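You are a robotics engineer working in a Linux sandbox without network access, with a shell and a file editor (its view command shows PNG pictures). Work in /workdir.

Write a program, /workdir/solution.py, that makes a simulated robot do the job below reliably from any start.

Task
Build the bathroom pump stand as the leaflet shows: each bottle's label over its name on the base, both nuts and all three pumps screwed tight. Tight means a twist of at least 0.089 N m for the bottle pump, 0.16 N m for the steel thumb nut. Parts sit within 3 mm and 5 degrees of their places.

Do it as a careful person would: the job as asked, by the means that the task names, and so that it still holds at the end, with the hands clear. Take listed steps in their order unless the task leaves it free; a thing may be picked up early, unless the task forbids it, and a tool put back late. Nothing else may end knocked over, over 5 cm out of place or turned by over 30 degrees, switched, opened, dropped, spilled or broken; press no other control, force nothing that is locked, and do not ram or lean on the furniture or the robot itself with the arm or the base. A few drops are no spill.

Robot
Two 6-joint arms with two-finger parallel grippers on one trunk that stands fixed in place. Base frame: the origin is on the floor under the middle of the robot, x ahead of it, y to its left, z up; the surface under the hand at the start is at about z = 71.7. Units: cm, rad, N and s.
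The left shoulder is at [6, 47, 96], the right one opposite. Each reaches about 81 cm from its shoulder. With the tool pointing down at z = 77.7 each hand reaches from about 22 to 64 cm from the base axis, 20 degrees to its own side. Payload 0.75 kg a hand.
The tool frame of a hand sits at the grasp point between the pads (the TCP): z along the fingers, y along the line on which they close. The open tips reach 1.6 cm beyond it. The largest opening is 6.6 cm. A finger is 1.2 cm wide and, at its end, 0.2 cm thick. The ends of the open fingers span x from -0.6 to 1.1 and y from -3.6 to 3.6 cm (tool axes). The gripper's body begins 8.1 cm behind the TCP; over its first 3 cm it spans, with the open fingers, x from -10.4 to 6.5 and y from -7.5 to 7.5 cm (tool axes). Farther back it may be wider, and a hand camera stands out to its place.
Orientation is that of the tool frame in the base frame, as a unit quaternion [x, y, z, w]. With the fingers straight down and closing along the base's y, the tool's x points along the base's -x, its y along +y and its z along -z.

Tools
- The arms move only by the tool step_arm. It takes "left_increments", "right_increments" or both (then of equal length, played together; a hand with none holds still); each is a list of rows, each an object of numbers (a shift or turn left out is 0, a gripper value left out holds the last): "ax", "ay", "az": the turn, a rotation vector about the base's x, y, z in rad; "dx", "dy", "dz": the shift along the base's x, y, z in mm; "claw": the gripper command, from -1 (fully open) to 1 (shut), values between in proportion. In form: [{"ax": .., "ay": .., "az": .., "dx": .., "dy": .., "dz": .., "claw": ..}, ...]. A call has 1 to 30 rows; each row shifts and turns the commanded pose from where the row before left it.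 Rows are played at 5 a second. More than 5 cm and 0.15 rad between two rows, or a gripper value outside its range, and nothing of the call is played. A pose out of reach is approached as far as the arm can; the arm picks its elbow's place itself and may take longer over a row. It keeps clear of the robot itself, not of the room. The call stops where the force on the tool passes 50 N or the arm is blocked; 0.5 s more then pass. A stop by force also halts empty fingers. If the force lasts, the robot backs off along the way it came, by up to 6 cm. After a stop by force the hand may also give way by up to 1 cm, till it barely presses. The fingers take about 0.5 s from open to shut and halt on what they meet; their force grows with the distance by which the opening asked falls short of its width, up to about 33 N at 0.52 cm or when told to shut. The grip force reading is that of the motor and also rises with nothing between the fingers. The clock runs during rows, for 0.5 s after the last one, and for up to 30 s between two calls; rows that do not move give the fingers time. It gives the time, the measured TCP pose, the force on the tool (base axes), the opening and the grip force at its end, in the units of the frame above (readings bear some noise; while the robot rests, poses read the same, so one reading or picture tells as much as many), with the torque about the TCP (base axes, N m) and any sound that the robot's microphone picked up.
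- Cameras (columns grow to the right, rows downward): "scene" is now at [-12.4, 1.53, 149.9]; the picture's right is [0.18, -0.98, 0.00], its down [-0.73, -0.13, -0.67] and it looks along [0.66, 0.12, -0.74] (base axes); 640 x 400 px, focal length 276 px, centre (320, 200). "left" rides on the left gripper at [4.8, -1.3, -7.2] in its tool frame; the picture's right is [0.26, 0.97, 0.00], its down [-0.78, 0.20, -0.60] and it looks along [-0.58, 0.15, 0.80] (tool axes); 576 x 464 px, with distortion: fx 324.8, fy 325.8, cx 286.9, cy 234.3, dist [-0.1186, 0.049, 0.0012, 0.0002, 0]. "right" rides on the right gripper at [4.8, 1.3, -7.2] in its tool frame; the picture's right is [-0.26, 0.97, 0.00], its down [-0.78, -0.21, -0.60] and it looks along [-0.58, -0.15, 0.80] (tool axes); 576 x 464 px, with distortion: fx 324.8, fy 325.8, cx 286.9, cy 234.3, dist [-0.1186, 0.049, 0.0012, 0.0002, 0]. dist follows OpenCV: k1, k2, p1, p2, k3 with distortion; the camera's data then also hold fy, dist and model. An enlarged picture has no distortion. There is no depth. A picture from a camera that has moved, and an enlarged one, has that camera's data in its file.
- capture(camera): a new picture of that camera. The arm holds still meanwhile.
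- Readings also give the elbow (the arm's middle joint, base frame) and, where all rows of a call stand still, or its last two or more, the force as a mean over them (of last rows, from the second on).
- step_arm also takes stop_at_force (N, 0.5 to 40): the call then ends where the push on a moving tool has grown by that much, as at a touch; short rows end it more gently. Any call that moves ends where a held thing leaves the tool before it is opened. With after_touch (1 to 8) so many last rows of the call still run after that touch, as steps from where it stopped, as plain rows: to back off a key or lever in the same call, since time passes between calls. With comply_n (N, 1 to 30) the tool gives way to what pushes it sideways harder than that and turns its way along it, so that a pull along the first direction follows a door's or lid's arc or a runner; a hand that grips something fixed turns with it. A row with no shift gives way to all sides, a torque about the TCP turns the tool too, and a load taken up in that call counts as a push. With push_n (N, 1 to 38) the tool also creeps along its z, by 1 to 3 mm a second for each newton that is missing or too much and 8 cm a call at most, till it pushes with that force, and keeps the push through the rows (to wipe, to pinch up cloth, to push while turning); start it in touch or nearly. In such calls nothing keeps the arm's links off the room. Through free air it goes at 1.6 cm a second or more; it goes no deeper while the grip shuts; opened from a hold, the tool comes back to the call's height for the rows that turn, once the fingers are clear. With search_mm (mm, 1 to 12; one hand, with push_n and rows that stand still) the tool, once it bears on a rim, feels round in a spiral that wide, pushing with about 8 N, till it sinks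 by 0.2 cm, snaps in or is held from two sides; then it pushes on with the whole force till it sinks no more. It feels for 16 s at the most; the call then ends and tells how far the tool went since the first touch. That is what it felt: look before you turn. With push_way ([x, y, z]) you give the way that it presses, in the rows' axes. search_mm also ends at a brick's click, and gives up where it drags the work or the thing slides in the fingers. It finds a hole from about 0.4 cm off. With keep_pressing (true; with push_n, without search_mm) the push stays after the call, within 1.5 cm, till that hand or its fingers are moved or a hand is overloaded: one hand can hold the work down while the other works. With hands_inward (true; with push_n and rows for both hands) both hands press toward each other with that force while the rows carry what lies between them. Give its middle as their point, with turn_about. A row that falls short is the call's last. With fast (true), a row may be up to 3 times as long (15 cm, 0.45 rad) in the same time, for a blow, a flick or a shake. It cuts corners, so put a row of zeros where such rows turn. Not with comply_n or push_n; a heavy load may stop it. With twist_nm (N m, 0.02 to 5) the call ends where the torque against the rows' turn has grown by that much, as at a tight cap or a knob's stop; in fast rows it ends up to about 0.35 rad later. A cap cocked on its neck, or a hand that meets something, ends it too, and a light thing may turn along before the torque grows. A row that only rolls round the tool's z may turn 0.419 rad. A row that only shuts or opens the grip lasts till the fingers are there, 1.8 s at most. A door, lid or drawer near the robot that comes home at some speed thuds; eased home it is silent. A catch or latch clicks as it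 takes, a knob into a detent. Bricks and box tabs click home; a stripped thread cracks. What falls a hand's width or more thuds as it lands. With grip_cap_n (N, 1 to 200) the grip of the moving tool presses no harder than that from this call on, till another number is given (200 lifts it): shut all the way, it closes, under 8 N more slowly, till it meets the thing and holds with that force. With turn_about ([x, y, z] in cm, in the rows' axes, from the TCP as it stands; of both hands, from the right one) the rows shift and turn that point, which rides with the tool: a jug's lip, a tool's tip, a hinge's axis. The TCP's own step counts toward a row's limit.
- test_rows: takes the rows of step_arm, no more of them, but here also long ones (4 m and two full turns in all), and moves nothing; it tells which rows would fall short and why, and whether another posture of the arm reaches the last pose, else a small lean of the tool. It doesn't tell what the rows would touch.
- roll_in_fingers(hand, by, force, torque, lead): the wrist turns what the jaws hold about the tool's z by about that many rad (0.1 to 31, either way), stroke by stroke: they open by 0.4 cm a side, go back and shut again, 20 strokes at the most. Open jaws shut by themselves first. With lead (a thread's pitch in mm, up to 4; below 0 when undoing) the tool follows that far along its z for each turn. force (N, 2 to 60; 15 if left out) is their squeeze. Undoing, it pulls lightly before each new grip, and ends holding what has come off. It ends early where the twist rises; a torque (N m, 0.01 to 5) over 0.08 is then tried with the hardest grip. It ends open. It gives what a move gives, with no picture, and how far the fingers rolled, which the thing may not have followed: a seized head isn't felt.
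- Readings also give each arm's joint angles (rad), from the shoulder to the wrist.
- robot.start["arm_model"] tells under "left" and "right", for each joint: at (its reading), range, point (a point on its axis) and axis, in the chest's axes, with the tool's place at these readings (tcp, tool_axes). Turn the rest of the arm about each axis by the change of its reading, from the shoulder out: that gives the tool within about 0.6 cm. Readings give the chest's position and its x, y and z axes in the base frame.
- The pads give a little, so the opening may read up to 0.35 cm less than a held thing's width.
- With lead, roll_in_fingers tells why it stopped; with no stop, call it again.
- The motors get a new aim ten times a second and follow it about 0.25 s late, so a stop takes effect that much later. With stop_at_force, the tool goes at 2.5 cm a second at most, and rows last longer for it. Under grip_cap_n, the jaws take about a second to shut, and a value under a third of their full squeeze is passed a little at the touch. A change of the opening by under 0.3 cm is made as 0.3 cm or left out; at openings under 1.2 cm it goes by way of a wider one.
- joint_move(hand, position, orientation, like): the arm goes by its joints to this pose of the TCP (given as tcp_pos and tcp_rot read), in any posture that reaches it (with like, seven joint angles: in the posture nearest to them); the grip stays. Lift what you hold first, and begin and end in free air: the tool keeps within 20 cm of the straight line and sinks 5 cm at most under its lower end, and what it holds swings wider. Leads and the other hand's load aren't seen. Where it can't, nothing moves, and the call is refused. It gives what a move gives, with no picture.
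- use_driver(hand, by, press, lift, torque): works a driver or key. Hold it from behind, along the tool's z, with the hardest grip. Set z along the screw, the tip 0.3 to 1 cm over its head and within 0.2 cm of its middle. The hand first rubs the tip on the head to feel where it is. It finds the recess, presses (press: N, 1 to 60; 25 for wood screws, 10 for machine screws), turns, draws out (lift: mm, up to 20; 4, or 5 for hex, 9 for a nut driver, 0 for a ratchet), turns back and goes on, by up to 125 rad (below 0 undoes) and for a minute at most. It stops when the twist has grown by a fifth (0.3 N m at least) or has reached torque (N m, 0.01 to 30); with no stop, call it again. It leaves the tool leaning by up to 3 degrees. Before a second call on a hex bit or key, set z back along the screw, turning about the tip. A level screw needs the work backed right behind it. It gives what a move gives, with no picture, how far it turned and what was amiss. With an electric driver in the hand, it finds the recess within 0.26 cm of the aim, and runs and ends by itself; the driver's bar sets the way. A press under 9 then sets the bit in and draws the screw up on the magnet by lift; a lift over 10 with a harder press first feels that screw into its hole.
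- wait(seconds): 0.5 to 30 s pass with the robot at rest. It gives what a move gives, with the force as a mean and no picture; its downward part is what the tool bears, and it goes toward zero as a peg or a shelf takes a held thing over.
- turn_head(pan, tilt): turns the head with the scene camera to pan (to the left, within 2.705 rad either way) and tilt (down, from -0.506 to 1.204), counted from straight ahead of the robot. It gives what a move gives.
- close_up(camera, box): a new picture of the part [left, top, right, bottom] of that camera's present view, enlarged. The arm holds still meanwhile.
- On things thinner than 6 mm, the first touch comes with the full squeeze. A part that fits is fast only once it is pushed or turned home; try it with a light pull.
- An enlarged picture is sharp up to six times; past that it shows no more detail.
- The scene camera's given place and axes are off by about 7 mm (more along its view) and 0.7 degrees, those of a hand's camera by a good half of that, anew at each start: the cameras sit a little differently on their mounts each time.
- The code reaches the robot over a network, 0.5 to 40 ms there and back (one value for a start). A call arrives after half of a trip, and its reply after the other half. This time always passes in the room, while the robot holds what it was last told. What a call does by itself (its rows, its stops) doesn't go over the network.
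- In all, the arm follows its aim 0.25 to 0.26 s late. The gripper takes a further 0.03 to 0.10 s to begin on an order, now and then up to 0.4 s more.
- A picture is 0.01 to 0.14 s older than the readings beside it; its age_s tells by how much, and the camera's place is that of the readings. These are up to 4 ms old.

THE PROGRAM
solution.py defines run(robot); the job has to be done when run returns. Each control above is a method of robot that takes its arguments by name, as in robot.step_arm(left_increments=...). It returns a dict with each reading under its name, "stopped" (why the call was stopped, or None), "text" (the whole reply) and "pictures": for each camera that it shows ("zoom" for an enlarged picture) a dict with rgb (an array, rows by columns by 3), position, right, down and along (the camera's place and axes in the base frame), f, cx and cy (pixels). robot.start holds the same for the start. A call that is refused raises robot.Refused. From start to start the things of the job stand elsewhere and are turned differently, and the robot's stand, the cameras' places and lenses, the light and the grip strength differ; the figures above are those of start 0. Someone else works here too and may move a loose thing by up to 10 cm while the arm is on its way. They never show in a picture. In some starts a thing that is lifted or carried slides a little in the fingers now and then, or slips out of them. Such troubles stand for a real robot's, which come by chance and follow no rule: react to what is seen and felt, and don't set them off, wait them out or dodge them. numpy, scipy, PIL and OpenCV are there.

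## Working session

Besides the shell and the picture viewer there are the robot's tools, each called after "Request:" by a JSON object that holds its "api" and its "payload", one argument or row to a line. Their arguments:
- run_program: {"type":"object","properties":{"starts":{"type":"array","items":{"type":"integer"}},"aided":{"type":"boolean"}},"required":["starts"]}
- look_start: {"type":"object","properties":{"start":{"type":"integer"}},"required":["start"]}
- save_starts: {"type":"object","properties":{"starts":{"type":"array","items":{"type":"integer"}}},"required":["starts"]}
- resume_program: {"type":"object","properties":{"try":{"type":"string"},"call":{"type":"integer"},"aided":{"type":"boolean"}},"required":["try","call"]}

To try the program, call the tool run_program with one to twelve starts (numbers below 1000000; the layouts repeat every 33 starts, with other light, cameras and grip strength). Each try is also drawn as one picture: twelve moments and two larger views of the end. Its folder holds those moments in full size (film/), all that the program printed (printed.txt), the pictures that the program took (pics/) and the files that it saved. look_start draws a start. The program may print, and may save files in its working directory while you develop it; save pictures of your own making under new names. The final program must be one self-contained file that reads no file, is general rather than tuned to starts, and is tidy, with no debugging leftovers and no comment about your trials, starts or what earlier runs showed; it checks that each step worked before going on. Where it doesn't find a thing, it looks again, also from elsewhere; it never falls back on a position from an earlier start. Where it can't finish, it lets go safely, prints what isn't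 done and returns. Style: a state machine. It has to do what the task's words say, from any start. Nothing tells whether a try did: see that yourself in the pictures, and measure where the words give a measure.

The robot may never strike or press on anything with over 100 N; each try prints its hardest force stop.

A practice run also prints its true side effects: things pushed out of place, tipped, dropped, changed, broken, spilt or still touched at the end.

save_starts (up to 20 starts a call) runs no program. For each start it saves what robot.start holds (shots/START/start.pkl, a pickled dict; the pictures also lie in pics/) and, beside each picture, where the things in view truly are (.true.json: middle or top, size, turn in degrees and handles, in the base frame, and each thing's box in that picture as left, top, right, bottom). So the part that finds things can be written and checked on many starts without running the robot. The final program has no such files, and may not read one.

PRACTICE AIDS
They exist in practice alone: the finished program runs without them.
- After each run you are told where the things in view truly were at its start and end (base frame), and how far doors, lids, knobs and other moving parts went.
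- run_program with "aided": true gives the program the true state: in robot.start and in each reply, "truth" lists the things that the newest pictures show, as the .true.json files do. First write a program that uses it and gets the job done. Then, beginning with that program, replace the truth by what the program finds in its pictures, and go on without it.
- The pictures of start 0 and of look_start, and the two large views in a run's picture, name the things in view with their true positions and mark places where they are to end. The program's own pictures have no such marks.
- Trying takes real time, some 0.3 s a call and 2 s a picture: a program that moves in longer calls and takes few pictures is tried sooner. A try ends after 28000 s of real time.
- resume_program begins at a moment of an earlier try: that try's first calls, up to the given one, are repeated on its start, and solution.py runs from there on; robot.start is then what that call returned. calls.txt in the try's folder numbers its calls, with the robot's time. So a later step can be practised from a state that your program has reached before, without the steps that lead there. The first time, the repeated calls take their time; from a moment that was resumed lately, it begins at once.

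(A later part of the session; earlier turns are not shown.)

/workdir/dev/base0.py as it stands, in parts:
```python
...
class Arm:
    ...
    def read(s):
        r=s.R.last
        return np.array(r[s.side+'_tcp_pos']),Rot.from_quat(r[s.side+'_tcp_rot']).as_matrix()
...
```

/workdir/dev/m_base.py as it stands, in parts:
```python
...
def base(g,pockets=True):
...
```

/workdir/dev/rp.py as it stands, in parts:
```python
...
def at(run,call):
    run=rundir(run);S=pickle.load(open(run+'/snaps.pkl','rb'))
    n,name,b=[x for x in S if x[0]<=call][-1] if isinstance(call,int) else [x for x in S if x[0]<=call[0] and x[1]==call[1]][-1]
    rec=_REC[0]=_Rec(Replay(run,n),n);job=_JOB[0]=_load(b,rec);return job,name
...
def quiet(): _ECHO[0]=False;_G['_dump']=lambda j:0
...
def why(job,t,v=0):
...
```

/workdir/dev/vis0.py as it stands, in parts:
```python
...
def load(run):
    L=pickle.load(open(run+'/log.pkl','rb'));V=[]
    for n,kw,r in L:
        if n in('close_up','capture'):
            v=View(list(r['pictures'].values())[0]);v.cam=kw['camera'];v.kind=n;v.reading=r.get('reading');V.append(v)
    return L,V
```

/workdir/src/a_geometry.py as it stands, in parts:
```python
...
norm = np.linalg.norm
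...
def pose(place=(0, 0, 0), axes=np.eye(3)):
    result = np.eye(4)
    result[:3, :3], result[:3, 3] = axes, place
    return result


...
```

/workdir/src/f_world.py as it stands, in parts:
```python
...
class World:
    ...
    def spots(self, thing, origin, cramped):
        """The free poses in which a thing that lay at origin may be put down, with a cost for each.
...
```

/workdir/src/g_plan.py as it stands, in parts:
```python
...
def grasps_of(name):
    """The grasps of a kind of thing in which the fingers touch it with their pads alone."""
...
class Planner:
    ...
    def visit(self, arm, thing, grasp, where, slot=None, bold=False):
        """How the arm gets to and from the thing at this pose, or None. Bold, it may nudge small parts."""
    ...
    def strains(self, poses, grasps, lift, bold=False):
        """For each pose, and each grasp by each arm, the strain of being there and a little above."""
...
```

```bash
cd /workdir && cat tools/sp.py; cat dev/sp2.py; cat > dev/q_4.py <<'EOF'
# first strokes of pumps: net wind-back, final yaw, forces
import pickle,numpy as np,sys,glob,re
np.set_printoptions(precision=2,suppress=True,linewidth=220)
out=[]
for run in sys.argv[1:]:
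  for d in sorted(glob.glob('/workdir/runs/%03d_start*'%int(run))):
    T=open(d+'/trace.txt').read().split('\n'); S,L=pickle.load(open(d+'/log.pkl','rb'))
    R={n:r for n,name,kw,r in L if not isinstance(r,str)}
    cur=None;ly=None
    for i,l in enumerate(T):
        w=l.split()
        if len(w)<4: continue
        if w[2]=='fit_mounted' and w[3].startswith('pump') and 'TRUE' in w:
            y=float(w[w.index('TRUE')+2][1:]);ly=y
            if cur is not None and 'a' in cur:
                if 'y1' not in cur: cur['y1']=y
                if cur.get('done'): cur['yend']=y;out.append(cur);cur=None
        if w[2]=='TURN' and w[3].startswith('pump'): st=dict(d=d[-12:],n=int(w[0]),y0=ly,calls=[],tq=[])
        if w[2] in('set_opening','press','twist') and 'st' in dir():
            st['calls'].append(int(w[0]))
            if w[2]=='set_opening': st['side']=w[3];st.setdefault('g',[]).append(w[6]+'/'+w[7][4:])
            if w[2]=='twist': st['tq'].append(float(w[5]))
        if w[2]=='screw' and 'st' in dir() and st['calls']:
            if abs(float(w[3])-float(w[6]))<.11 and st['y0'] is not None and int(w[0])-st['n']<40: cur=dict(st,a=float(w[3]),calls=list(st['calls']),tq=list(st['tq']),g=list(st['g']))
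            if cur and w[8]=='True': cur['done']=1
    for c in out:
        if 'z' in c: continue
        s=c['side'];cs=c['calls'][:5]
        c['z']=np.array([R[k][s+'_tcp_pos'][2] for k in cs])-R[c['n']][s+'_tcp_pos'][2]
        c['F']=np.array([R[k][s+'_wrist_force'][2] for k in [c['n']]+cs])
        c['xy']=np.linalg.norm(np.subtract(R[cs[-2]][s+'_tcp_pos'],R[c['n']][s+'_tcp_pos'])[:2])
    del st
wr=lambda a:(a+180)%360-180
for c in sorted(out,key=lambda c:wr(c['yend']-c['y0'])):
    print(c['d'],c['n'],c['side'][0],'end %3d back %3d'%(wr(c['yend']-c['y0']),wr(c['y1']-c['y0']+np.degrees(c['a']))),'tq',c['tq'][:2],'z',c['z'],'F',c['F'].round(0),'xy%.2f'%c['xy'],c['g'][0])
EOF
python3 dev/q_4.py 65 68 2>&1 | cut -c4-
```

```text
# spout history per pump: true (z,yaw) after each stroke
import sys,re,glob
for f in sorted(glob.glob('/workdir/runs/%03d_start*/trace.txt'%int(sys.argv[1]))):
    H={};cur=None
    for l in open(f):
        m=re.search(r'fit_mounted (pump\d) \(.*TRUE z(\S+) y(\S+) t(\S+)',l)
        if m and float(m[2])>12:
            x=f'{m[2]}/{m[3]}';h=H.setdefault(m[1],[])
            if not h or h[-1]!=x: h.append(x)
        m=re.search(r'(TURN|LIFT) (pump\d)',l)
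        if m: cur=m[2];H.setdefault(cur,[]).extend(['L']*(m[1]=='LIFT'))
        m=re.search(r' screw (\S+) (\S+) total (\S+)',l)
        if m and cur: H[cur].append(f'[{m[3]}]')
    for k,h in H.items():
        last=[x for x in h if '/' in x][-1]
        if abs(float(last.split('/')[1]))>float(sys.argv[2]): print(f.split('/')[-2][9:],k,' '.join(h))
import re,glob,pickle,numpy as np
rows=[]
for f in sorted(glob.glob('/workdir/runs/05[0-68]_start*/trace.txt')):
    H={};cur=None;state=None
    for l in open(f):
        w=l.split()
        if len(w)<4: continue
        if w[2].isupper() and w[2].isalpha(): state,cur=w[2],w[3];h=H.setdefault(cur,dict(run=f.split('/')[-2],name=cur,lifts=0))
        if not cur or not cur.startswith('pump'): continue
        if w[2]=='LIFT': h['lifts']+=1;h['top']=0
        m=re.search(r'fit_mounted (pump\d) \((\S+),(\S+),(\S+) .*TRUE z(\S+) y(\S+) t(\S+)',l)
        if m and m[1]==cur and state!='INSPECT':
            if 'call' not in h: h.update(y0=float(m[6]),z0=float(m[5]),t0=float(m[7]))
            h['y1']=float(m[6])
        if 'call' not in h:
            if w[2]=='lower' and state in('LIFT','SEAT'): h['top']=max(h.get('top',0),float(w[6]));h['seat']=float(w[6])
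            if w[2]=='twist' and state=='LIFT': h['ltw']=float(w[3])
            if w[2]=='stroke': h['stroke']=' '.join(w[4:7])
        if w[2]=='TURN' and 'call' not in h: h['call']=int(w[0])
        if state=='TURN' and 'step' not in h:
            if w[2]=='press': h['press']=[float(x) for x in re.findall(r'-?\d+\.\d+',l)]
            if w[2]=='twist': h['step']=float(w[3]);h['tq']=float(w[5])
    rows+=[h for h in H.values() if 'step' in h and 'y0' in h]
for h in rows: h['d']=(h['y1']-h['y0']+180)%360-180
late=[h for h in rows if h['d']<-10];ok=[h for h in rows if h['d']>=-10]
for h in late: print(h['run'],h['name'],h['call'],h['d'],'top',h.get('top'),'seat',h.get('seat'),'ltw',h.get('ltw'),h['stroke'],h['step'],h['z0'],h['t0'],h['press'])
for k in ('top','seat','ltw','step','z0','t0'):
    print(k,np.percentile([h[k] for h in ok if k in h and h['lifts']],[0,5,25,50,75,95,100]).round(2))
print(np.percentile([h['press'] for h in ok],[5,25,50,75,95],axis=0).round(2))
pickle.dump(rows,open('/tmp/rows.pkl','wb'))
ceback (most recent call last):
ile "/workdir/dev/q_4.py", line 32, in <module>
 del st
     ^^
eError: name 'st' is not defined. Did you mean: 's'?
```

```bash
cd /workdir && sed -i 's/^    del st$/    globals().pop("st",0)/' dev/q_4.py; python3 dev/q_4.py 65 68 2>&1 | sed 's/_start/./' | awk 'NR<=30 || NR%4==0'
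```

```text
068.442 940 l end -44 back  16 tq [-0.08, 0.08] z [0.38 0.38 0.36 0.36 0.38] F [-5. -1. -0.  0.  0.  0.] xy0.03 3.0/3.7
068.450 1039 r end -18 back   4 tq [-0.17, 0.15] z [ 0.   -0.03  0.08 -0.05 -0.12] F [ 4.  4. -3. -2.  5. -2.] xy0.07 2.99/5.1
065.396 903 r end -17 back   6 tq [-0.16, 0.06] z [-0.02 -0.04  0.04 -0.06 -0.06] F [-0.  0. -0.  0.  4.  1.] xy0.10 2.99/3.9
068.449 654 r end -17 back   5 tq [-0.19, 0.12] z [0.09 0.09 0.17 0.06 0.05] F [-4.  1.  0.  0.  5.  1.] xy0.09 2.99/5.3
068.451 703 l end -17 back   4 tq [-0.1, 0.07] z [0.   0.09 0.07 0.05 0.  ] F [-5. -1.  0.  0.  5.  0.] xy0.13 3.0/3.5
068.451 876 r end  -3 back   3 tq [-0.16, 0.11] z [-0.3  -0.31 -0.31 -0.32 -0.37] F [ 4.  1. -2. -2.  5. -1.] xy0.09 3.0/5.8
065.398 674 r end  -2 back   4 tq [-0.26, 0.13] z [-0.14 -0.11 -0.11 -0.14 -0.16] F [ 1.  1. -3. -2.  4. -1.] xy0.05 3.0/5.3
065.398 832 l end  -2 back   5 tq [-0.23, 0.11] z [-0.02  0.    0.   -0.02 -0.08] F [ 0.  1. -0. -1.  4.  2.] xy0.15 3.0/5.3
065.398 972 r end  -2 back   4 tq [-0.25, 0.07] z [ 0.    0.   -0.02 -0.03 -0.1 ] F [-2. -0. -0.  2.  8.  5.] xy0.20 3.0/5.6
065.401 817 r end  -2 back   5 tq [-0.19, 0.17] z [ 0.02  0.03  0.03 -0.04 -0.09] F [-1. -0.  0.  1.  9.  4.] xy0.22 2.98/4.5
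065.402 849 r end  -2 back   4 tq [-0.08, 0.05] z [0.24 0.24 0.24 0.22 0.19] F [-4. -1.  0.  0.  4.  0.] xy0.13 2.98/5.4
065.404 868 l end  -2 back   4 tq [-0.14, 0.08] z [-0.09 -0.09 -0.09 -0.11 -0.16] F [ 2.  2. -1.  0.  6. -0.] xy0.12 3.0/5.2
065.406 637 l end  -2 back   4 tq [-0.16, 0.1] z [ 0.   -0.01 -0.04 -0.06 -0.07] F [-2. -1.  0. -1.  8.  2.] xy0.04 3.0/5.3
065.406 970 l end  -2 back   6 tq [-0.2, 0.07] z [-0.09 -0.11 -0.11 -0.13 -0.13] F [3. 2. 0. 0. 8. 1.] xy0.07 3.0/4.9
065.407 988 r end  -2 back   4 tq [-0.12, 0.05] z [-0.09 -0.09 -0.09 -0.11 -0.11] F [ 4.  4. -1. -2.  4. -0.] xy0.03 3.0/2.2
068.441 821 r end  -2 back   6 tq [-0.17, 0.11] z [ 0.   -0.01 -0.01 -0.06 -0.18] F [ 2.  2. -0.  1.  4.  4.] xy0.10 2.99/3.6
068.442 720 r end  -2 back   6 tq [-0.17, 0.11] z [-0.1  -0.12 -0.12 -0.13 -0.26] F [ 1.  3. -0. -2.  5.  5.] xy0.06 3.0/5.4
068.443 1147 l end  -2 back   5 tq [-0.16, 0.05] z [-0.1  -0.1  -0.1  -0.12 -0.18] F [ 2.  3. -1. -2.  9.  1.] xy0.07 2.98/4.5
068.444 1076 l end  -2 back   4 tq [-0.15, 0.11] z [-0.14 -0.15 -0.15 -0.18 -0.26] F [ 5.  3. -2. -2. 11.  7.] xy0.02 3.0/2.8
068.446 851 l end  -2 back   6 tq [-0.22, 0.11] z [-0.08 -0.11 -0.08 -0.11 -0.18] F [1. 0. 1. 0. 5. 0.] xy0.05 3.0/4.9
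068.447 940 r end  -2 back   3 tq [-0.19, 0.12] z [-0.16 -0.18 -0.16 -0.18 -0.24] F [ 3.  3. -3.  0.  8.  4.] xy0.09 2.99/5.5
068.447 1136 r end  -2 back   4 tq [-0.18, 0.13] z [-0.11 -0.1  -0.1  -0.11 -0.16] F [ 1. -0. -2. -3.  6.  0.] xy0.14 3.01/5.4
068.448 657 l end  -2 back   3 tq [-0.15, 0.1] z [-0.01  0.03  0.03  0.01 -0.05] F [2. 1. 0. 0. 7. 2.] xy0.14 3.0/5.3
068.450 752 l end  -2 back   5 tq [-0.24, 0.05] z [-0.26 -0.27 -0.27 -0.28 -0.34] F [ 3.  2. -0.  0.  6.  0.] xy0.10 3.01/5.7
068.451 1075 l end  -2 back   4 tq [-0.15, 0.07] z [-0.06 -0.05 -0.05 -0.06 -0.13] F [-1.  1.  1.  1.  6.  6.] xy0.14 3.0/4.7
068.452 736 r end  -2 back   3 tq [-0.27, 0.14] z [-0.35 -0.35 -0.35 -0.37 -0.4 ] F [ 3.  1. -4. -4.  6.  2.] xy0.17 2.98/5.4
065.396 748 l end  -1 back   7 tq [-0.08, 0.07] z [-0.26 -0.26 -0.26 -0.28 -0.33] F [ 4.  3. -0.  0.  5. -1.] xy0.17 2.99/3.4
065.396 1101 l end  -1 back   5 tq [-0.19, 0.07] z [ 0.    0.   -0.02 -0.06 -0.1 ] F [-2. -1.  1. -0.  9.  5.] xy0.13 3.0/5.1
065.397 852 l end  -1 back   4 tq [-0.12, 0.06] z [ 0.01  0.    0.   -0.02 -0.07] F [-2. -0. -0.  1.  8.  3.] xy0.17 2.98/4.7
065.397 1037 l end  -1 back   4 tq [-0.15, 0.06] z [-0.01  0.02  0.01  0.   -0.08] F [-1.  0.  0. -0. 10.  4.] xy0.04 2.98/5.2
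065.399 957 l end  -1 back   5 tq [-0.2, 0.11] z [-0.05 -0.06 -0.06 -0.09 -0.11] F [ 4.  3. -2. -2.  7.  0.] xy0.07 2.99/5.4
065.401 1004 r end  -1 back   6 tq [-0.19, 0.15] z [-0.14 -0.16 -0.15 -0.17 -0.25] F [ 2.  1.  2. -3.  6.  7.] xy0.07 3.0/4.8
065.404 1053 l end  -1 back   4 tq [-0.22, 0.05] z [ 0.    0.    0.   -0.01 -0.02] F [-1. -0.  0.  1.  5.  1.] xy0.19 3.0/5.2
065.407 796 r end  -1 back   5 tq [-0.14, 0.11] z [-0.06 -0.06 -0.06 -0.07 -0.12] F [-1.  0.  0. -0.  5.  2.] xy0.12 3.0/4.9
068.444 750 l end  -1 back   5 tq [-0.14, 0.11] z [ 0.    0.    0.   -0.01 -0.08] F [-1.  0.  1.  0.  9.  3.] xy0.22 3.0/5.9
068.448 787 l end  -1 back   4 tq [-0.19, 0.11] z [ 0.01  0.02  0.02  0.   -0.07] F [-2.  0. -0. -1.  7. -0.] xy0.18 3.0/3.2
065.397 689 l end   0 back   5 tq [-0.12, 0.06] z [-0.08 -0.09 -0.07 -0.11 -0.18] F [ 2.  0. -2. -2. 10.  4.] xy0.07 3.01/2.5
068.445 875 l end   0 back   7 tq [-0.19, 0.09] z [-0.13 -0.14 -0.14 -0.14 -0.22] F [ 3.  2. -1. -1. 12.  5.] xy0.16 3.0/4.6
068.448 975 l end   0 back   6 tq [-0.16, 0.06] z [-0.16 -0.18 -0.18 -0.22 -0.22] F [ 3.  2. -3. -3.  9.  2.] xy0.24 3.0/4.7
```

```bash
cd /workdir && python3 dev/q_4.py 51 52 53 54 55 56 58 2>&1 | sed 's/_start/./' > /tmp/q4.txt; wc -l /tmp/q4.txt; head -24 /tmp/q4.txt; echo; awk '{split($0,a,"z \\["); split(a[2],b," "); if (b[1]+0>0.06) print}' /tmp/q4.txt | tail -n +1 | awk '$5>-10' | head -20
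```

```text
237 /tmp/q4.txt
056.391 1062 l end -18 back   0 tq [0.05, 0.07] z [-0.06 -0.06 -0.1  -0.16 -0.2 ] F [2. 2. 7. 2. 1. 0.] xy0.27 2.95/18.9
058.413 735 l end -18 back   1 tq [0.09, 0.1] z [ 0.1   0.06  0.02  0.   -0.02] F [-2.  0.  4.  3. -1. -0.] xy0.32 2.96/18.9
051.225 1026 r end -17 back   0 tq [0.18, 0.13] z [ 0.02 -0.02 -0.07 -0.11 -0.23] F [-1.  0.  6.  3.  4.  1.] xy0.60 2.94/19.3
052.344 887 r end -17 back   0 tq [0.1, 0.11] z [-0.19 -0.22 -0.23 -0.29 -0.38] F [ 2.  0.  3. -4. -5. -4.] xy0.34 2.95/19.8
052.347 701 l end -17 back   0 tq [0.1, 0.09] z [-0.04 -0.04 -0.09 -0.16 -0.2 ] F [ 1.  6.  7.  0.  4. -2.] xy0.28 2.95/19.4
052.348 1025 r end -17 back   0 tq [0.09, 0.12] z [-0.26 -0.27 -0.31 -0.42 -0.51] F [4. 0. 4. 1. 4. 1.] xy0.56 2.94/19.7
054.357 932 r end -17 back   0 tq [0.16, 0.13] z [ 0.22  0.03  0.02 -0.06 -0.18] F [-0. -0.  2.  0.  2.  1.] xy0.53 2.94/18.1
056.385 706 l end -17 back   0 tq [0.09, 0.06] z [-0.22 -0.21 -0.27 -0.33 -0.36] F [ 2.  3.  7.  5.  1. -0.] xy0.30 2.95/19.1
058.410 918 r end -17 back   1 tq [0.13, 0.1] z [-0.21 -0.23 -0.23 -0.28 -0.37] F [ 4.  3.  5.  3.  0. -2.] xy0.58 2.94/19.3
058.417 738 l end -17 back   1 tq [0.1, 0.09] z [ 0.   -0.02 -0.05 -0.13 -0.21] F [-3.  0.  5. -0. -0. -0.] xy0.50 2.96/19.7
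058.423 1174 l end -17 back   0 tq [0.07, 0.09] z [ 0.   -0.02 -0.04 -0.13 -0.18] F [-1.  1.  7.  0.  0. -0.] xy0.43 2.95/18.6
054.337 657 l end -16 back   0 tq [0.07, 0.13] z [-0.32 -0.37 -0.42 -0.5  -0.54] F [ 4.  0.  4.  4.  2. -2.] xy0.46 2.95/18.8
055.377 923 r end -16 back   2 tq [0.13, 0.11] z [ 0.   -0.02 -0.05 -0.11 -0.2 ] F [-3. -0.  3.  0.  0.  2.] xy0.35 2.94/19.3
058.418 951 r end -16 back   0 tq [0.09, 0.09] z [ 0.    0.01 -0.03 -0.09 -0.17] F [-1.  0.  6.  0.  4.  0.] xy0.52 2.94/19.4
056.394 759 r end -15 back   0 tq [0.14, 0.12] z [ 0.   -0.03 -0.09 -0.18 -0.21] F [ 0. -0.  5.  5.  7.  4.] xy0.53 2.96/18.9
058.427 745 r end -14 back   0 tq [0.11, 0.1] z [ 0.12  0.11  0.04  0.01 -0.06] F [-5.  0.  6.  0. -0.  0.] xy0.76 2.94/19.0
053.351 1068 l end  -5 back   0 tq [0.03, 0.04] z [-0.07 -0.08 -0.16 -0.22 -0.28] F [ 3.  4.  6.  4. -3. -3.] xy0.32 2.95/19.2
052.343 948 l end  -4 back   0 tq [0.13, 0.13] z [-0.13 -0.13 -0.18 -0.25 -0.32] F [ 4.  2.  4. -2. -0. -4.] xy0.37 2.97/18.0
054.334 953 r end  -4 back   0 tq [0.06, 0.09] z [-0.09 -0.09 -0.15 -0.17 -0.23] F [-1.  1.  7.  1.  1.  0.] xy0.51 2.96/19.0
055.366 860 l end  -4 back   0 tq [0.08, 0.06] z [ 0.   -0.03 -0.05 -0.14 -0.2 ] F [0. 2. 8. 0. 1. 1.] xy0.44 2.95/18.5
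055.371 1033 l end  -4 back   0 tq [0.05, 0.14] z [-0.05 -0.05 -0.1  -0.19 -0.23] F [ 4.  5.  6.  1. -2. -2.] xy0.59 2.95/19.4
052.333 1039 l end  -3 back   0 tq [0.13, 0.07] z [ 0.   -0.02 -0.1  -0.17 -0.25] F [ 2.  2. 12.  3.  4.  0.] xy0.48 2.94/18.0
052.344 1287 l end  -3 back  -1 tq [0.05, 0.01] z [-0.05 -0.06 -0.12 -0.14 -0.23] F [ 4.  4.  8.  2. -2. -4.] xy0.28 2.95/19.2
053.351 882 r end  -3 back   0 tq [0.16, 0.11] z [-0.27 -0.31 -0.37 -0.42 -0.52] F [-3. -0. 10.  6.  0.  0.] xy0.40 2.95/18.0

051.256 676 l end  -2 back   0 tq [0.08, 0.07] z [0.15 0.12 0.12 0.08 0.04] F [-5.  0.  3. -0. -0.  1.] xy0.49 2.96/19.4
051.291 1012 r end  -2 back   1 tq [0.15, 0.12] z [0.22 0.21 0.16 0.1  0.01] F [-4. -1.  6.  3.  1.  1.] xy0.50 2.95/19.9
054.332 691 r end  -2 back   1 tq [0.16, 0.05] z [ 0.09  0.03  0.02 -0.08 -0.18] F [-4. -1.  4.  0.  0. -0.] xy0.47 2.95/19.0
055.373 1056 l end  -2 back   0 tq [0.1, 0.16] z [0.24 0.2  0.19 0.13 0.06] F [-6. -0.  5.  0.  0.  0.] xy0.56 2.94/19.5
056.386 1146 l end  -2 back  -1 tq [0.08, 0.04] z [ 0.09  0.06  0.   -0.03 -0.11] F [-5. -0.  4.  0.  0. -1.] xy0.44 2.94/19.4
052.341 1178 r end  -1 back   1 tq [0.12, 0.07] z [0.33 0.35 0.32 0.28 0.27] F [-5.  0.  6.  1. -0.  4.] xy0.68 2.94/19.3
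052.348 725 r end  -1 back   0 tq [0.08, 0.1] z [0.29 0.28 0.22 0.14 0.13] F [-4. -0.  8. -0.  0.  0.] xy0.69 2.94/18.9
053.361 706 r end  -1 back   0 tq [0.13, 0.14] z [ 0.12  0.1   0.09  0.02 -0.05] F [-2.  0.  4.  2.  1.  0.] xy0.59 2.95/19.4
054.358 701 l end  -1 back   0 tq [0.06, 0.12] z [ 0.1   0.09  0.04 -0.02 -0.1 ] F [-4.  1.  6. -0. -0. -1.] xy0.43 2.94/19.0
055.372 1003 l end  -1 back   2 tq [0.06, 0.14] z [0.15 0.13 0.11 0.06 0.  ] F [-2. -0. 10. -0. -0.  0.] xy0.43 2.92/18.7
056.380 780 l end  -1 back   0 tq [0.08, 0.09] z [0.25 0.25 0.24 0.19 0.08] F [-6. -0.  5.  0. -1. -0.] xy0.44 2.96/19.0
056.384 678 l end  -1 back   1 tq [0.12, 0.1] z [ 0.1   0.11  0.04 -0.03 -0.08] F [-6. -0.  6. -0.  0. -1.] xy0.25 2.96/19.3
056.386 793 r end  -1 back   1 tq [0.11, 0.11] z [ 0.1   0.09  0.04  0.01 -0.04] F [-4. -1.  4. -0. -0. -0.] xy0.67 2.94/19.4
056.394 1115 r end  -1 back   0 tq [0.15, 0.17] z [0.54 0.53 0.48 0.41 0.34] F [-3.  3.  2. -0.  4.  7.] xy0.74 2.9/19.3
058.417 959 r end  -1 back   1 tq [0.15, 0.13] z [ 0.09  0.1   0.09  0.   -0.07] F [-5.  1.  6.  3. -0. -0.] xy0.47 2.96/18.7
051.106 871 l end   0 back   1 tq [0.12, 0.14] z [ 0.17  0.15  0.14  0.05 -0.05] F [-3. -0.  3.  1.  1.  1.] xy0.45 2.94/18.6
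058.418 1161 l end   0 back   0 tq [0.07, 0.05] z [ 0.1   0.1   0.03 -0.03 -0.08] F [-5. -1.  7. -0.  1. -0.] xy0.45 2.94/19.1
```

```bash
cd /workdir; for d in runs/059* runs/06[0-4]*; do echo "== $d"; grep -vE 'fit<|steer|see_stand|stroke|GRIP' $d/trace.txt | cut -c1-110 | awk '/twist/{n++; if(n>4) next} /screw/{next} /set_opening|press|TURN/{m++; if (m>5) next} {print}' | head -14; done 2>/dev/null | tail -80
```

```text
 755    836 TURN pump0
 756    837  set_opening left 0.0 -> 2.96 grip19.6 
 765    845  fit_mounted pump0 (0.06,0.01,13.29 y-41.9 t0.6) TRUE z13.3 y-42 t0 
 768    849  fit_mounted pump0 (0.06,0.05,13.14 y-42.3 t1.3) TRUE z13.3 y-42 t0 
 781    864  fit_mounted pump0 (0.05,0.01,13.10 y140.4 t0.9) TRUE z13.1 y141 t0 
== runs/060_start413
 735    813 TURN pump0
 736    814  set_opening left 0.0 -> 2.96 grip18.8 
 737    815  press miss d[-0.00 -0.09 0.44|-0.3 0.1 0.1] F[-2.3, 2.8, 2.7] 
 738    816  twist 0.07 torque 0.13 z85.27 
 740    817  twist 0.07 torque 0.17 z85.27 
 742    818  twist 1.20 torque 0.11 z85.19 
 743    819  twist 1.20 torque 0.10 z85.15 
 750    825  fit_mounted pump0 (0.04,-0.07,13.52 y141.5 t1.2) TRUE z13.5 y140 t0 
 753    829  fit_mounted pump0 (-0.01,-0.09,13.46 y141.1 t0.8) TRUE z13.5 y140 t0 
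 758    836 TURN pump0
 759    838  set_opening left 0.0 -> 2.96 grip19.3 
 768    846  fit_mounted pump0 (0.03,0.03,13.32 y-42.4 t0.7) TRUE z13.3 y-43 t0 
 771    850  fit_mounted pump0 (0.04,0.03,13.15 y-42.9 t1.4) TRUE z13.3 y-43 t0 
 784    864  fit_mounted pump0 (0.06,0.01,13.12 y140.3 t1.5) TRUE z13.1 y140 t0 
== runs/061_start413
 735    813 TURN pump0
 736    814  set_opening left 0.0 -> 2.96 grip18.8 
 737    815  press miss d[0.00 -0.11 0.45|-0.3 0.1 0.1] F[-1.7, 2.2, 2.7] 
 738    816  twist -0.10 torque -0.10 z85.27 
 740    817  twist -0.10 torque -0.10 z85.27 
 742    818  twist -0.10 torque -0.10 z85.27 
 744    818  twist 0.10 torque 0.10 z85.25 
 760    829  fit_mounted pump0 (0.04,-0.09,13.56 y140.9 t0.3) TRUE z13.5 y140 t0 
 763    833  fit_mounted pump0 (0.00,-0.05,13.43 y140.6 t0.7) TRUE z13.5 y140 t0 
 765    837 TURN pump0
 766    839  set_opening left 0.0 -> 2.96 grip19.4 
 775    846  fit_mounted pump0 (0.00,0.03,13.28 y-42.7 t0.9) TRUE z13.3 y-43 t0 
 778    850  fit_mounted pump0 (0.04,-0.05,13.14 y-43.4 t1.3) TRUE z13.3 y-43 t0 
 793    867  fit_mounted pump0 (0.06,0.00,13.06 y139.9 t1.1) TRUE z13.1 y140 t0 
== runs/062_start413
 735    813 TURN pump0
 736    815  set_opening left 0.0 -> 3.0 grip4.2 
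 737    816  twist -0.28 torque -0.13 z85.26 
 738    816 WB ERR[ 0.43 -0.06  0.23] y-72 t1 ERR[ 0.51 -0.11  0.06] y-78 t0
 739    817  set_opening left 0.0 -> 2.98 grip17.0 
 740    819  press miss d[-0.00 -0.02 0.48|-0.1 0.0 0.1] F[-2.1, 2.3, 3.2] 
 741    820  twist 1.20 torque 0.12 z85.20 
 742    821  twist 1.20 torque 0.11 z85.14 
 743    822  twist 1.20 torque 0.11 z85.17 
 749    826  fit_mounted pump0 (0.03,-0.04,13.39 y129.6 t0.7) TRUE z13.5 y130 t0 
 752    830  fit_mounted pump0 (-0.01,-0.05,13.35 y130.1 t1.7) TRUE z13.5 y130 t0 
 758    838 TURN pump0
 768    848  fit_mounted pump0 (0.02,-0.03,13.29 y-41.5 t0.7) TRUE z13.3 y-42 t0 
 771    852  fit_mounted pump0 (0.02,-0.03,13.15 y-41.9 t1.4) TRUE z13.3 y-42 t0 
== runs/063_start417
 738    836 TURN pump1
 739    838  set_opening left 0.0 -> 2.98 grip5.7 
 740    838  twist -0.28 torque -0.07 z85.14 
 741    838 WB ERR[-0.18 -0.52  0.03] y118 t0 ERR[-0.2  -0.35 -0.03] y99 t0
 742    840  set_opening left 0.0 -> 2.96 grip18.9 
 743    841  press miss d[0.11 -0.07 0.49|-0.2 -0.3 0.0] F[-6.2, 7.7, 6.2] 
 744    842  twist 1.20 torque 0.11 z85.14 
 745    843  twist 1.20 torque 0.13 z85.06 
 746    844  twist 1.20 torque 0.10 z85.00 
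 752    849  fit_mounted pump1 (-0.03,0.02,13.49 y141.9 t0.7) TRUE z13.5 y141 t0 
 755    853  fit_mounted pump1 (0.04,0.08,13.36 y140.9 t1.7) TRUE z13.5 y141 t0 
 760    860 TURN pump1
 770    870  fit_mounted pump1 (0.00,0.04,13.32 y-43.5 t0.5) TRUE z13.2 y-42 t0 
 773    874  fit_mounted pump1 (0.08,0.09,13.24 y-41.8 t1.2) TRUE z13.2 y-42 t0 
== runs/064_start427
 745    819 TURN pump2
 746    820  set_opening right 0.0 -> 3.0 grip5.1 
 747    821  twist -0.28 torque -0.13 z86.48 
 748    821 WB ERR[-0.09 -0.18 -0.12] y-74 t1 ERR[-0.02 -0.36 -0.06] y-88 t0
 749    822  set_opening right 0.0 -> 2.94 grip18.8 
 750    824  press miss d[0.05 0.09 0.51|0.1 -0.1 0.0] F[-10.3, -11.7, 4.5] 
 751    825  twist 1.20 torque 0.07 z86.38 
 752    826  twist 1.20 torque 0.08 z86.32 
 753    827  twist 1.20 torque 0.11 z86.29 
 760    833  fit_mounted pump2 (-0.06,0.09,13.37 y60.9 t1.2) TRUE z13.4 y61 t0 
 763    836  fit_mounted pump2 (0.05,0.07,13.36 y61.5 t0.9) TRUE z13.4 y61 t0 
 770    845 TURN pump2
 780    854  fit_mounted pump2 (0.03,0.02,13.11 y-115.5 t1.6) TRUE z13.2 y-116 t0 
 783    858  fit_mounted pump2 (0.01,-0.08,13.18 y-116.6 t1.3) TRUE z13.2 y-116 t0 
```

```bash
cd /workdir; for r in 59 60 61 62 63 64; do python3 tools/sp.py $r -1; done; python3 tools/sp.py 58 10; grep -vE 'fit<' runs/061_start413/trace.txt | sed -n 1,22p | cut -c1-120; grep -vE 'fit<' runs/059_start413/trace.txt | sed -n 1,9p | cut -c1-120
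```

```text
413 pump0 [3.9] 13.5/141 [7.1] 13.3/-42 [10.2] 13.1/141 [13.0] 12.9/-16
413 pump0 [3.9] 13.5/140 [7.1] 13.3/-43 [10.2] 13.1/140 [12.9] 12.9/-14
413 pump0 [3.9] 13.5/140 [7.1] 13.3/-43 [10.2] 13.1/140 [12.7] 12.9/1
413 pump0 [4.2] 13.5/130 [7.2] 13.3/-42 [10.3] 13.1/141 [12.8] 12.9/0
413 pump1 13.7/-92 L 13.7/2 [1.1] 13.7/-55 [4.0] 13.5/139 [7.2] 13.3/-44 [10.3] 13.1/139 [12.7] 12.9/1
413 pump2 13.7/178 L 13.7/1 [4.1] 13.5/132 [7.0] 13.3/-34 [10.2] 13.1/143 [12.7] 12.9/0
417 pump1 [4.2] 13.5/141 [7.4] 13.2/-42 [10.5] 13.1/139 [13.0] 12.9/2
427 pump2 [5.5] 13.4/61 [8.6] 13.2/-116 [11.8] 13.0/60 [13.0] 12.9/-3
410 pump2 13.7/-176 L 13.7/2 [5.0] 13.4/77 [10.3] 13.1/134 [13.0] 12.9/-15 12.9/-14
413 pump0 13.7/-89 L 13.7/2 [3.9] 13.5/140 [7.1] 13.3/-43 [10.2] 13.1/140 [13.0] 12.9/-16
417 pump1 13.7/105 L 13.7/3 [3.9] 13.5/141 [7.1] 13.3/-43 [10.2] 13.1/140 [13.0] 12.9/-14
418 pump2 13.7/-180 L 13.7/8 L 13.7/3 [5.0] 13.4/77 [10.2] 13.1/140 [12.9] 12.9/-13
423 pump2 14.2/56 L 13.7/3 [4.0] 13.5/134 [7.2] 13.3/-50 [10.3] 13.1/132 [13.0] 12.9/-14
427 pump2 13.7/-75 L 13.7/-2 [5.2] 13.4/60 [8.3] 13.2/-117 [11.5] 13.0/59 [12.9] 12.9/-16
 735    813 TURN pump0
 736    814  set_opening left 0.0 -> 2.96 grip18.8 
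 737    815  press miss d[0.00 -0.11 0.45|-0.3 0.1 0.1] F[-1.7, 2.2, 2.7] 
 738    816  twist -0.10 torque -0.10 z85.27 
 740    817  twist -0.10 torque -0.10 z85.27 
 742    818  twist -0.10 torque -0.10 z85.27 
 744    818  twist 0.10 torque 0.10 z85.25 
 746    819  twist 0.10 torque 0.12 z85.26 
 748    820  twist 0.10 torque 0.12 z85.25 
 750    821  twist 0.10 torque 0.09 z85.24 
 752    822  twist 1.20 torque 0.09 z85.17 
 753    823  twist 1.20 torque 0.10 z85.15 
 754    825  twist 1.20 torque 0.13 z85.12 
 755    825  twist 0.20 torque 0.15 z85.11 
 755    825  screw 3.90 False total 3.9 tight False idle 0.112 
 760    829  see_stand (41.76,8.56,71.28 y-78.9 t0.0) ERR[ 0.66 -0.14  0.08] y-79 t0 drift[ 0.02 -0.01  0.  ] -0.04 
 760    829  fit_mounted pump0 (0.04,-0.09,13.56 y140.9 t0.3) TRUE z13.5 y140 t0 
 760    829 GRIP pump0
 760    829  stroke pump0 l w3.0 t0 o1.4 c0.0 slot0 [-2.6  3.2] for [6.28] 
 763    833  see_stand (41.62,8.63,71.28 y-78.8 t0.0) ERR[ 0.52 -0.07  0.08] y-79 t0 drift[-0.11  0.06  0.  ] 0.06 
 763    833  fit_mounted pump0 (0.00,-0.05,13.43 y140.6 t0.7) TRUE z13.5 y140 t0 
 764    836  steer 0 steps, miss d[-0.14 0.07 -0.00|0.1 0.4 0.3] 
 735    813 TURN pump0
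 736    814  set_opening left 0.0 -> 2.96 grip18.8 
 737    815  press miss d[0.00 -0.09 0.44|-0.3 0.0 0.1] F[-0.8, 1.3, 3.5] 
 738    816  twist 1.20 torque 0.12 z85.21 
 739    818  twist 1.20 torque 0.09 z85.18 
 740    819  twist 1.20 torque 0.16 z85.11 
 741    820  twist 0.30 torque 0.17 z85.10 
 741    820  screw 3.90 False total 3.9 tight False idle 0.112 
 746    823  see_stand (41.45,8.49,71.27 y-80.2 t0.0) ERR[ 0.65 -0.11  0.07] y-80 t0 drift[ 0.01 -0.02 -0.  ] -0.02 
```

```bash
cd /workdir && cat > dev/r_442.py <<'EOF'
exec(open('/workdir/dev/rp.py').read())
job,name=at('68.442',(1028,'CHOOSE'));quiet()
W,P=job.world,job.planner
t=W.pumps[1];print(t.pose.round(2),why(job,t),t.moves)
for x in W.things: print(x.name,x.pose is not None and x.pose[:3,3].round(1),x.slot is not None and x.slot[:3,3].round(2))
G=grasps_of('pump');hands=list(itertools.product(P.arms,G));c=P.strains([t.pose],G,.8)[0]
for k in np.flatnonzero(np.isfinite(c)):
    A,g=hands[k]
    if P.visit(A,t,g,t.pose): print(A.side[0],g.width,g.mounts,round(c[k],1),end='; ')
slots,extra=W.slots(t);poses=[W.base.pose@s for s in slots]
C=P.strains(poses,G,12.3);print();print(np.isfinite(C).sum())
n=collections.Counter()
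for r,k in zip(*np.nonzero(np.isfinite(C))):
    if r%6==0:
        A,g=hands[k];n[r,A.side,bool(P.visit(A,t,g,poses[r],slots[r]))]+=1
print(n)
sp,ex=W.spots(t,t.pose,False);print(len(sp),sorted({(round(s[0,3]/4)*4,round(s[1,3]/4)*4) for s in sp}))
EOF
python3 dev/r_442.py
```

```text
[[  0.04  -0.85  -0.52  44.32]
 [ -0.03   0.52  -0.85 -52.94]
 [  1.     0.04  -0.    73.98]
 [  0.     0.     0.     1.  ]] ({'ok': 106, 'f:table': 6, 'p:pump': 4, 'p:holder': 10, 'empty': 7, 'p:table': 5}, (0.14, 'p', 'table')) 1
leaflet [65.4  1.9 72.7] False
holder [ 45.7 -21.7  72.5] False
base [32.4  4.2 72.5] False
body wash bottle [32.2 -2.  73.3] [6.25 0.   0.8 ]
conditioner bottle [32.4  4.2 73.3] [0.  0.  0.8]
shampoo bottle [32.6 10.5 73.3] [-6.25  0.    0.8 ]
plate [32.4  4.2 84.5] [ 0.  0. 12.]
nut [32.  -7.4 85. ] [11.6   0.   12.55]
nut [32.8 15.8 85. ] [-11.6    0.    12.51]
pump [32.2 -2.  85.4] [ 6.25  0.   12.94]
pump [ 44.3 -52.9  74. ] False
pump [32.4  4.2 85.4] [ 0.    0.   12.92]
r 3.0 False 0.6; r 3.0 False 0.8; r 3.0 False 0.6; r 3.0 False 0.8; r 3.0 False 0.6; r 3.0 False 0.9; r 3.0 False 0.6; r 3.0 False 1.1; r 3.0 False 0.7; r 3.0 False 0.5; r 1.12 False 2.3; r 1.12 False 2.7; r 1.12 False 2.5; r 1.12 False 2.8; r 1.12 False 3.4; r 1.12 False 2.8; r 1.12 False 2.8; r 1.12 False 2.8; r 1.12 False 2.8; r 1.12 False 2.8; r 1.12 False 2.9; r 1.12 False 2.6; r 1.12 False 2.4; r 1.12 False 2.7; r 1.12 False 2.3; r 1.12 False 2.7; r 0.44 False 4.2; r 0.44 False 4.3; r 0.44 False 4.7; r 0.44 False 4.5; r 0.44 False 4.4; r 0.44 False 4.7; r 0.44 False 4.8; r 0.44 False 5.1; r 0.44 False 4.7; r 0.44 False 4.8; r 0.44 False 4.4; r 0.44 False 4.1; r 0.44 False 4.8; r 0.44 False 4.4; r 0.44 False 4.1; r 0.44 False 5.2; r 0.44 False 4.8; r 0.44 False 4.4; r 0.44 False 4.1;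 r 0.44 False 4.9; r 0.44 False 4.5; r 0.44 False 4.4; r 0.44 False 4.6; r 0.44 False 5.0; r 0.44 False 4.8; r 0.44 False 4.1; r 0.44 False 4.4; r 0.44 False 4.8; r 0.44 False 4.1; r 0.44 False 4.3; r 0.44 False 4.7; r 0.44 False 5.1; r 0.44 False 5.3; r 0.44 False 5.7; r 0.44 False 5.6; r 0.44 False 5.3; r 0.44 False 6.0; r 0.44 False 5.4; r 0.44 False 5.1; r 0.44 False 5.8; r 0.44 False 5.4; r 0.44 False 5.1; r 0.44 False 5.8; r 0.44 False 5.4; r 0.44 False 5.1; r 0.44 False 5.9; r 0.44 False 5.4; r 0.44 False 5.5; r 0.44 False 5.9; r 0.44 False 5.8; r 0.44 False 5.1; r 0.44 False 5.4; r 0.44 False 5.1; r 0.44 False 5.3; r 0.44 False 5.7; r 1.6 False 3.8; r 1.6 False 3.5; r 1.6 False 3.8; r 1.6 False 3.7; r 1.6 False 4.0; r 1.6 False 4.4; r 1.6 False 3.5; r 1.6 False 4.2; r 1.6 False 3.5; r 3.0 True 0.6; r 3.0 True 0.7; r 3.0 True 0.8; r 3.0 True 0.9; r 3.0 True 0.9; r 3.0 True 1.5; r 3.0 True 1.2; r 3.0 True 1.0; r 3.0 True 0.8; r 3.0 True 1.0; r 3.0 True 0.8; r 3.0 True 0.7; r 3.0 True 1.3; r 3.0 True 1.5; r 3.0 True 0.7; r 3.0 True 0.8; r 3.0 True 0.9; 
3866
Counter({(np.int64(18), 'left', False): 69, (np.int64(12), 'left', False): 68, (np.int64(18), 'right', False): 61, (np.int64(0), 'left', False): 57, (np.int64(6), 'left', True): 56, (np.int64(6), 'left', False): 54, (np.int64(0), 'left', True): 53, (np.int64(12), 'right', False): 53, (np.int64(6), 'right', False): 49, (np.int64(0), 'right', False): 48, (np.int64(12), 'left', True): 44, (np.int64(18), 'left', True): 33})
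1087 [(28, -52), (28, -48), (28, -44), (28, -40), (28, -36), (28, -32), (28, -28), (28, -24), (28, -20), (28, -16), (28, 24), (28, 28), (28, 32), (28, 36), (28, 40), (28, 44), (28, 48), (28, 52), (28, 56), (32, -56), (32, -52), (32, -48), (32, -44), (32, -40), (32, -36), (32, -32), (32, -28), (32, -24), (32, -20), (32, 24), (32, 28), (32, 32), (32, 36), (32, 40), (32, 44), (32, 48), (32, 52), (32, 56), (36, -56), (36, -52), (36, -48), (36, -44), (36, -40), (36, -36), (36, -32), (36, -28), (36, 24), (36, 28), (36, 32), (36, 36), (36, 40), (36, 44), (36, 48), (36, 52), (36, 56), (40, -56), (40, -52), (40, -48), (40, -44), (40, -40), (40, 24), (40, 28), (40, 32), (40, 36), (40, 40), (40, 44), (40, 48), (40, 52), (40, 56), (44, -52), (44, -48), (44, -44), (44, -40), (44, 24), (44, 28), (44, 32), (44, 36), (44, 40), (44, 44), (44, 48), (44, 52), (44, 56), (48, -52), (48, -48), (48, -44), (48, 24), (48, 28), (48, 32), (48, 36), (48, 40), (48, 44), (48, 48), (48, 52), (48, 56), (52, -52), (52, -48), (52, -44), (52, 28), (52, 32), (52, 36), (52, 40), (52, 44), (52, 48), (52, 52), (52, 56), (56, -48), (56, -44), (56, 28), (56, 32), (56, 36), (56, 40), (56, 44), (56, 48), (56, 52), (56, 56), (60, -48), (60, -44), (60, 28), (60, 32), (60, 36), (60, 40), (60, 44), (60, 48), (60, 52), (60, 56), (64, -48), (64, -44), (64, 32), (64, 36), (64, 40), (64, 44), (64, 48), (64, 52), (64, 56)]
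```

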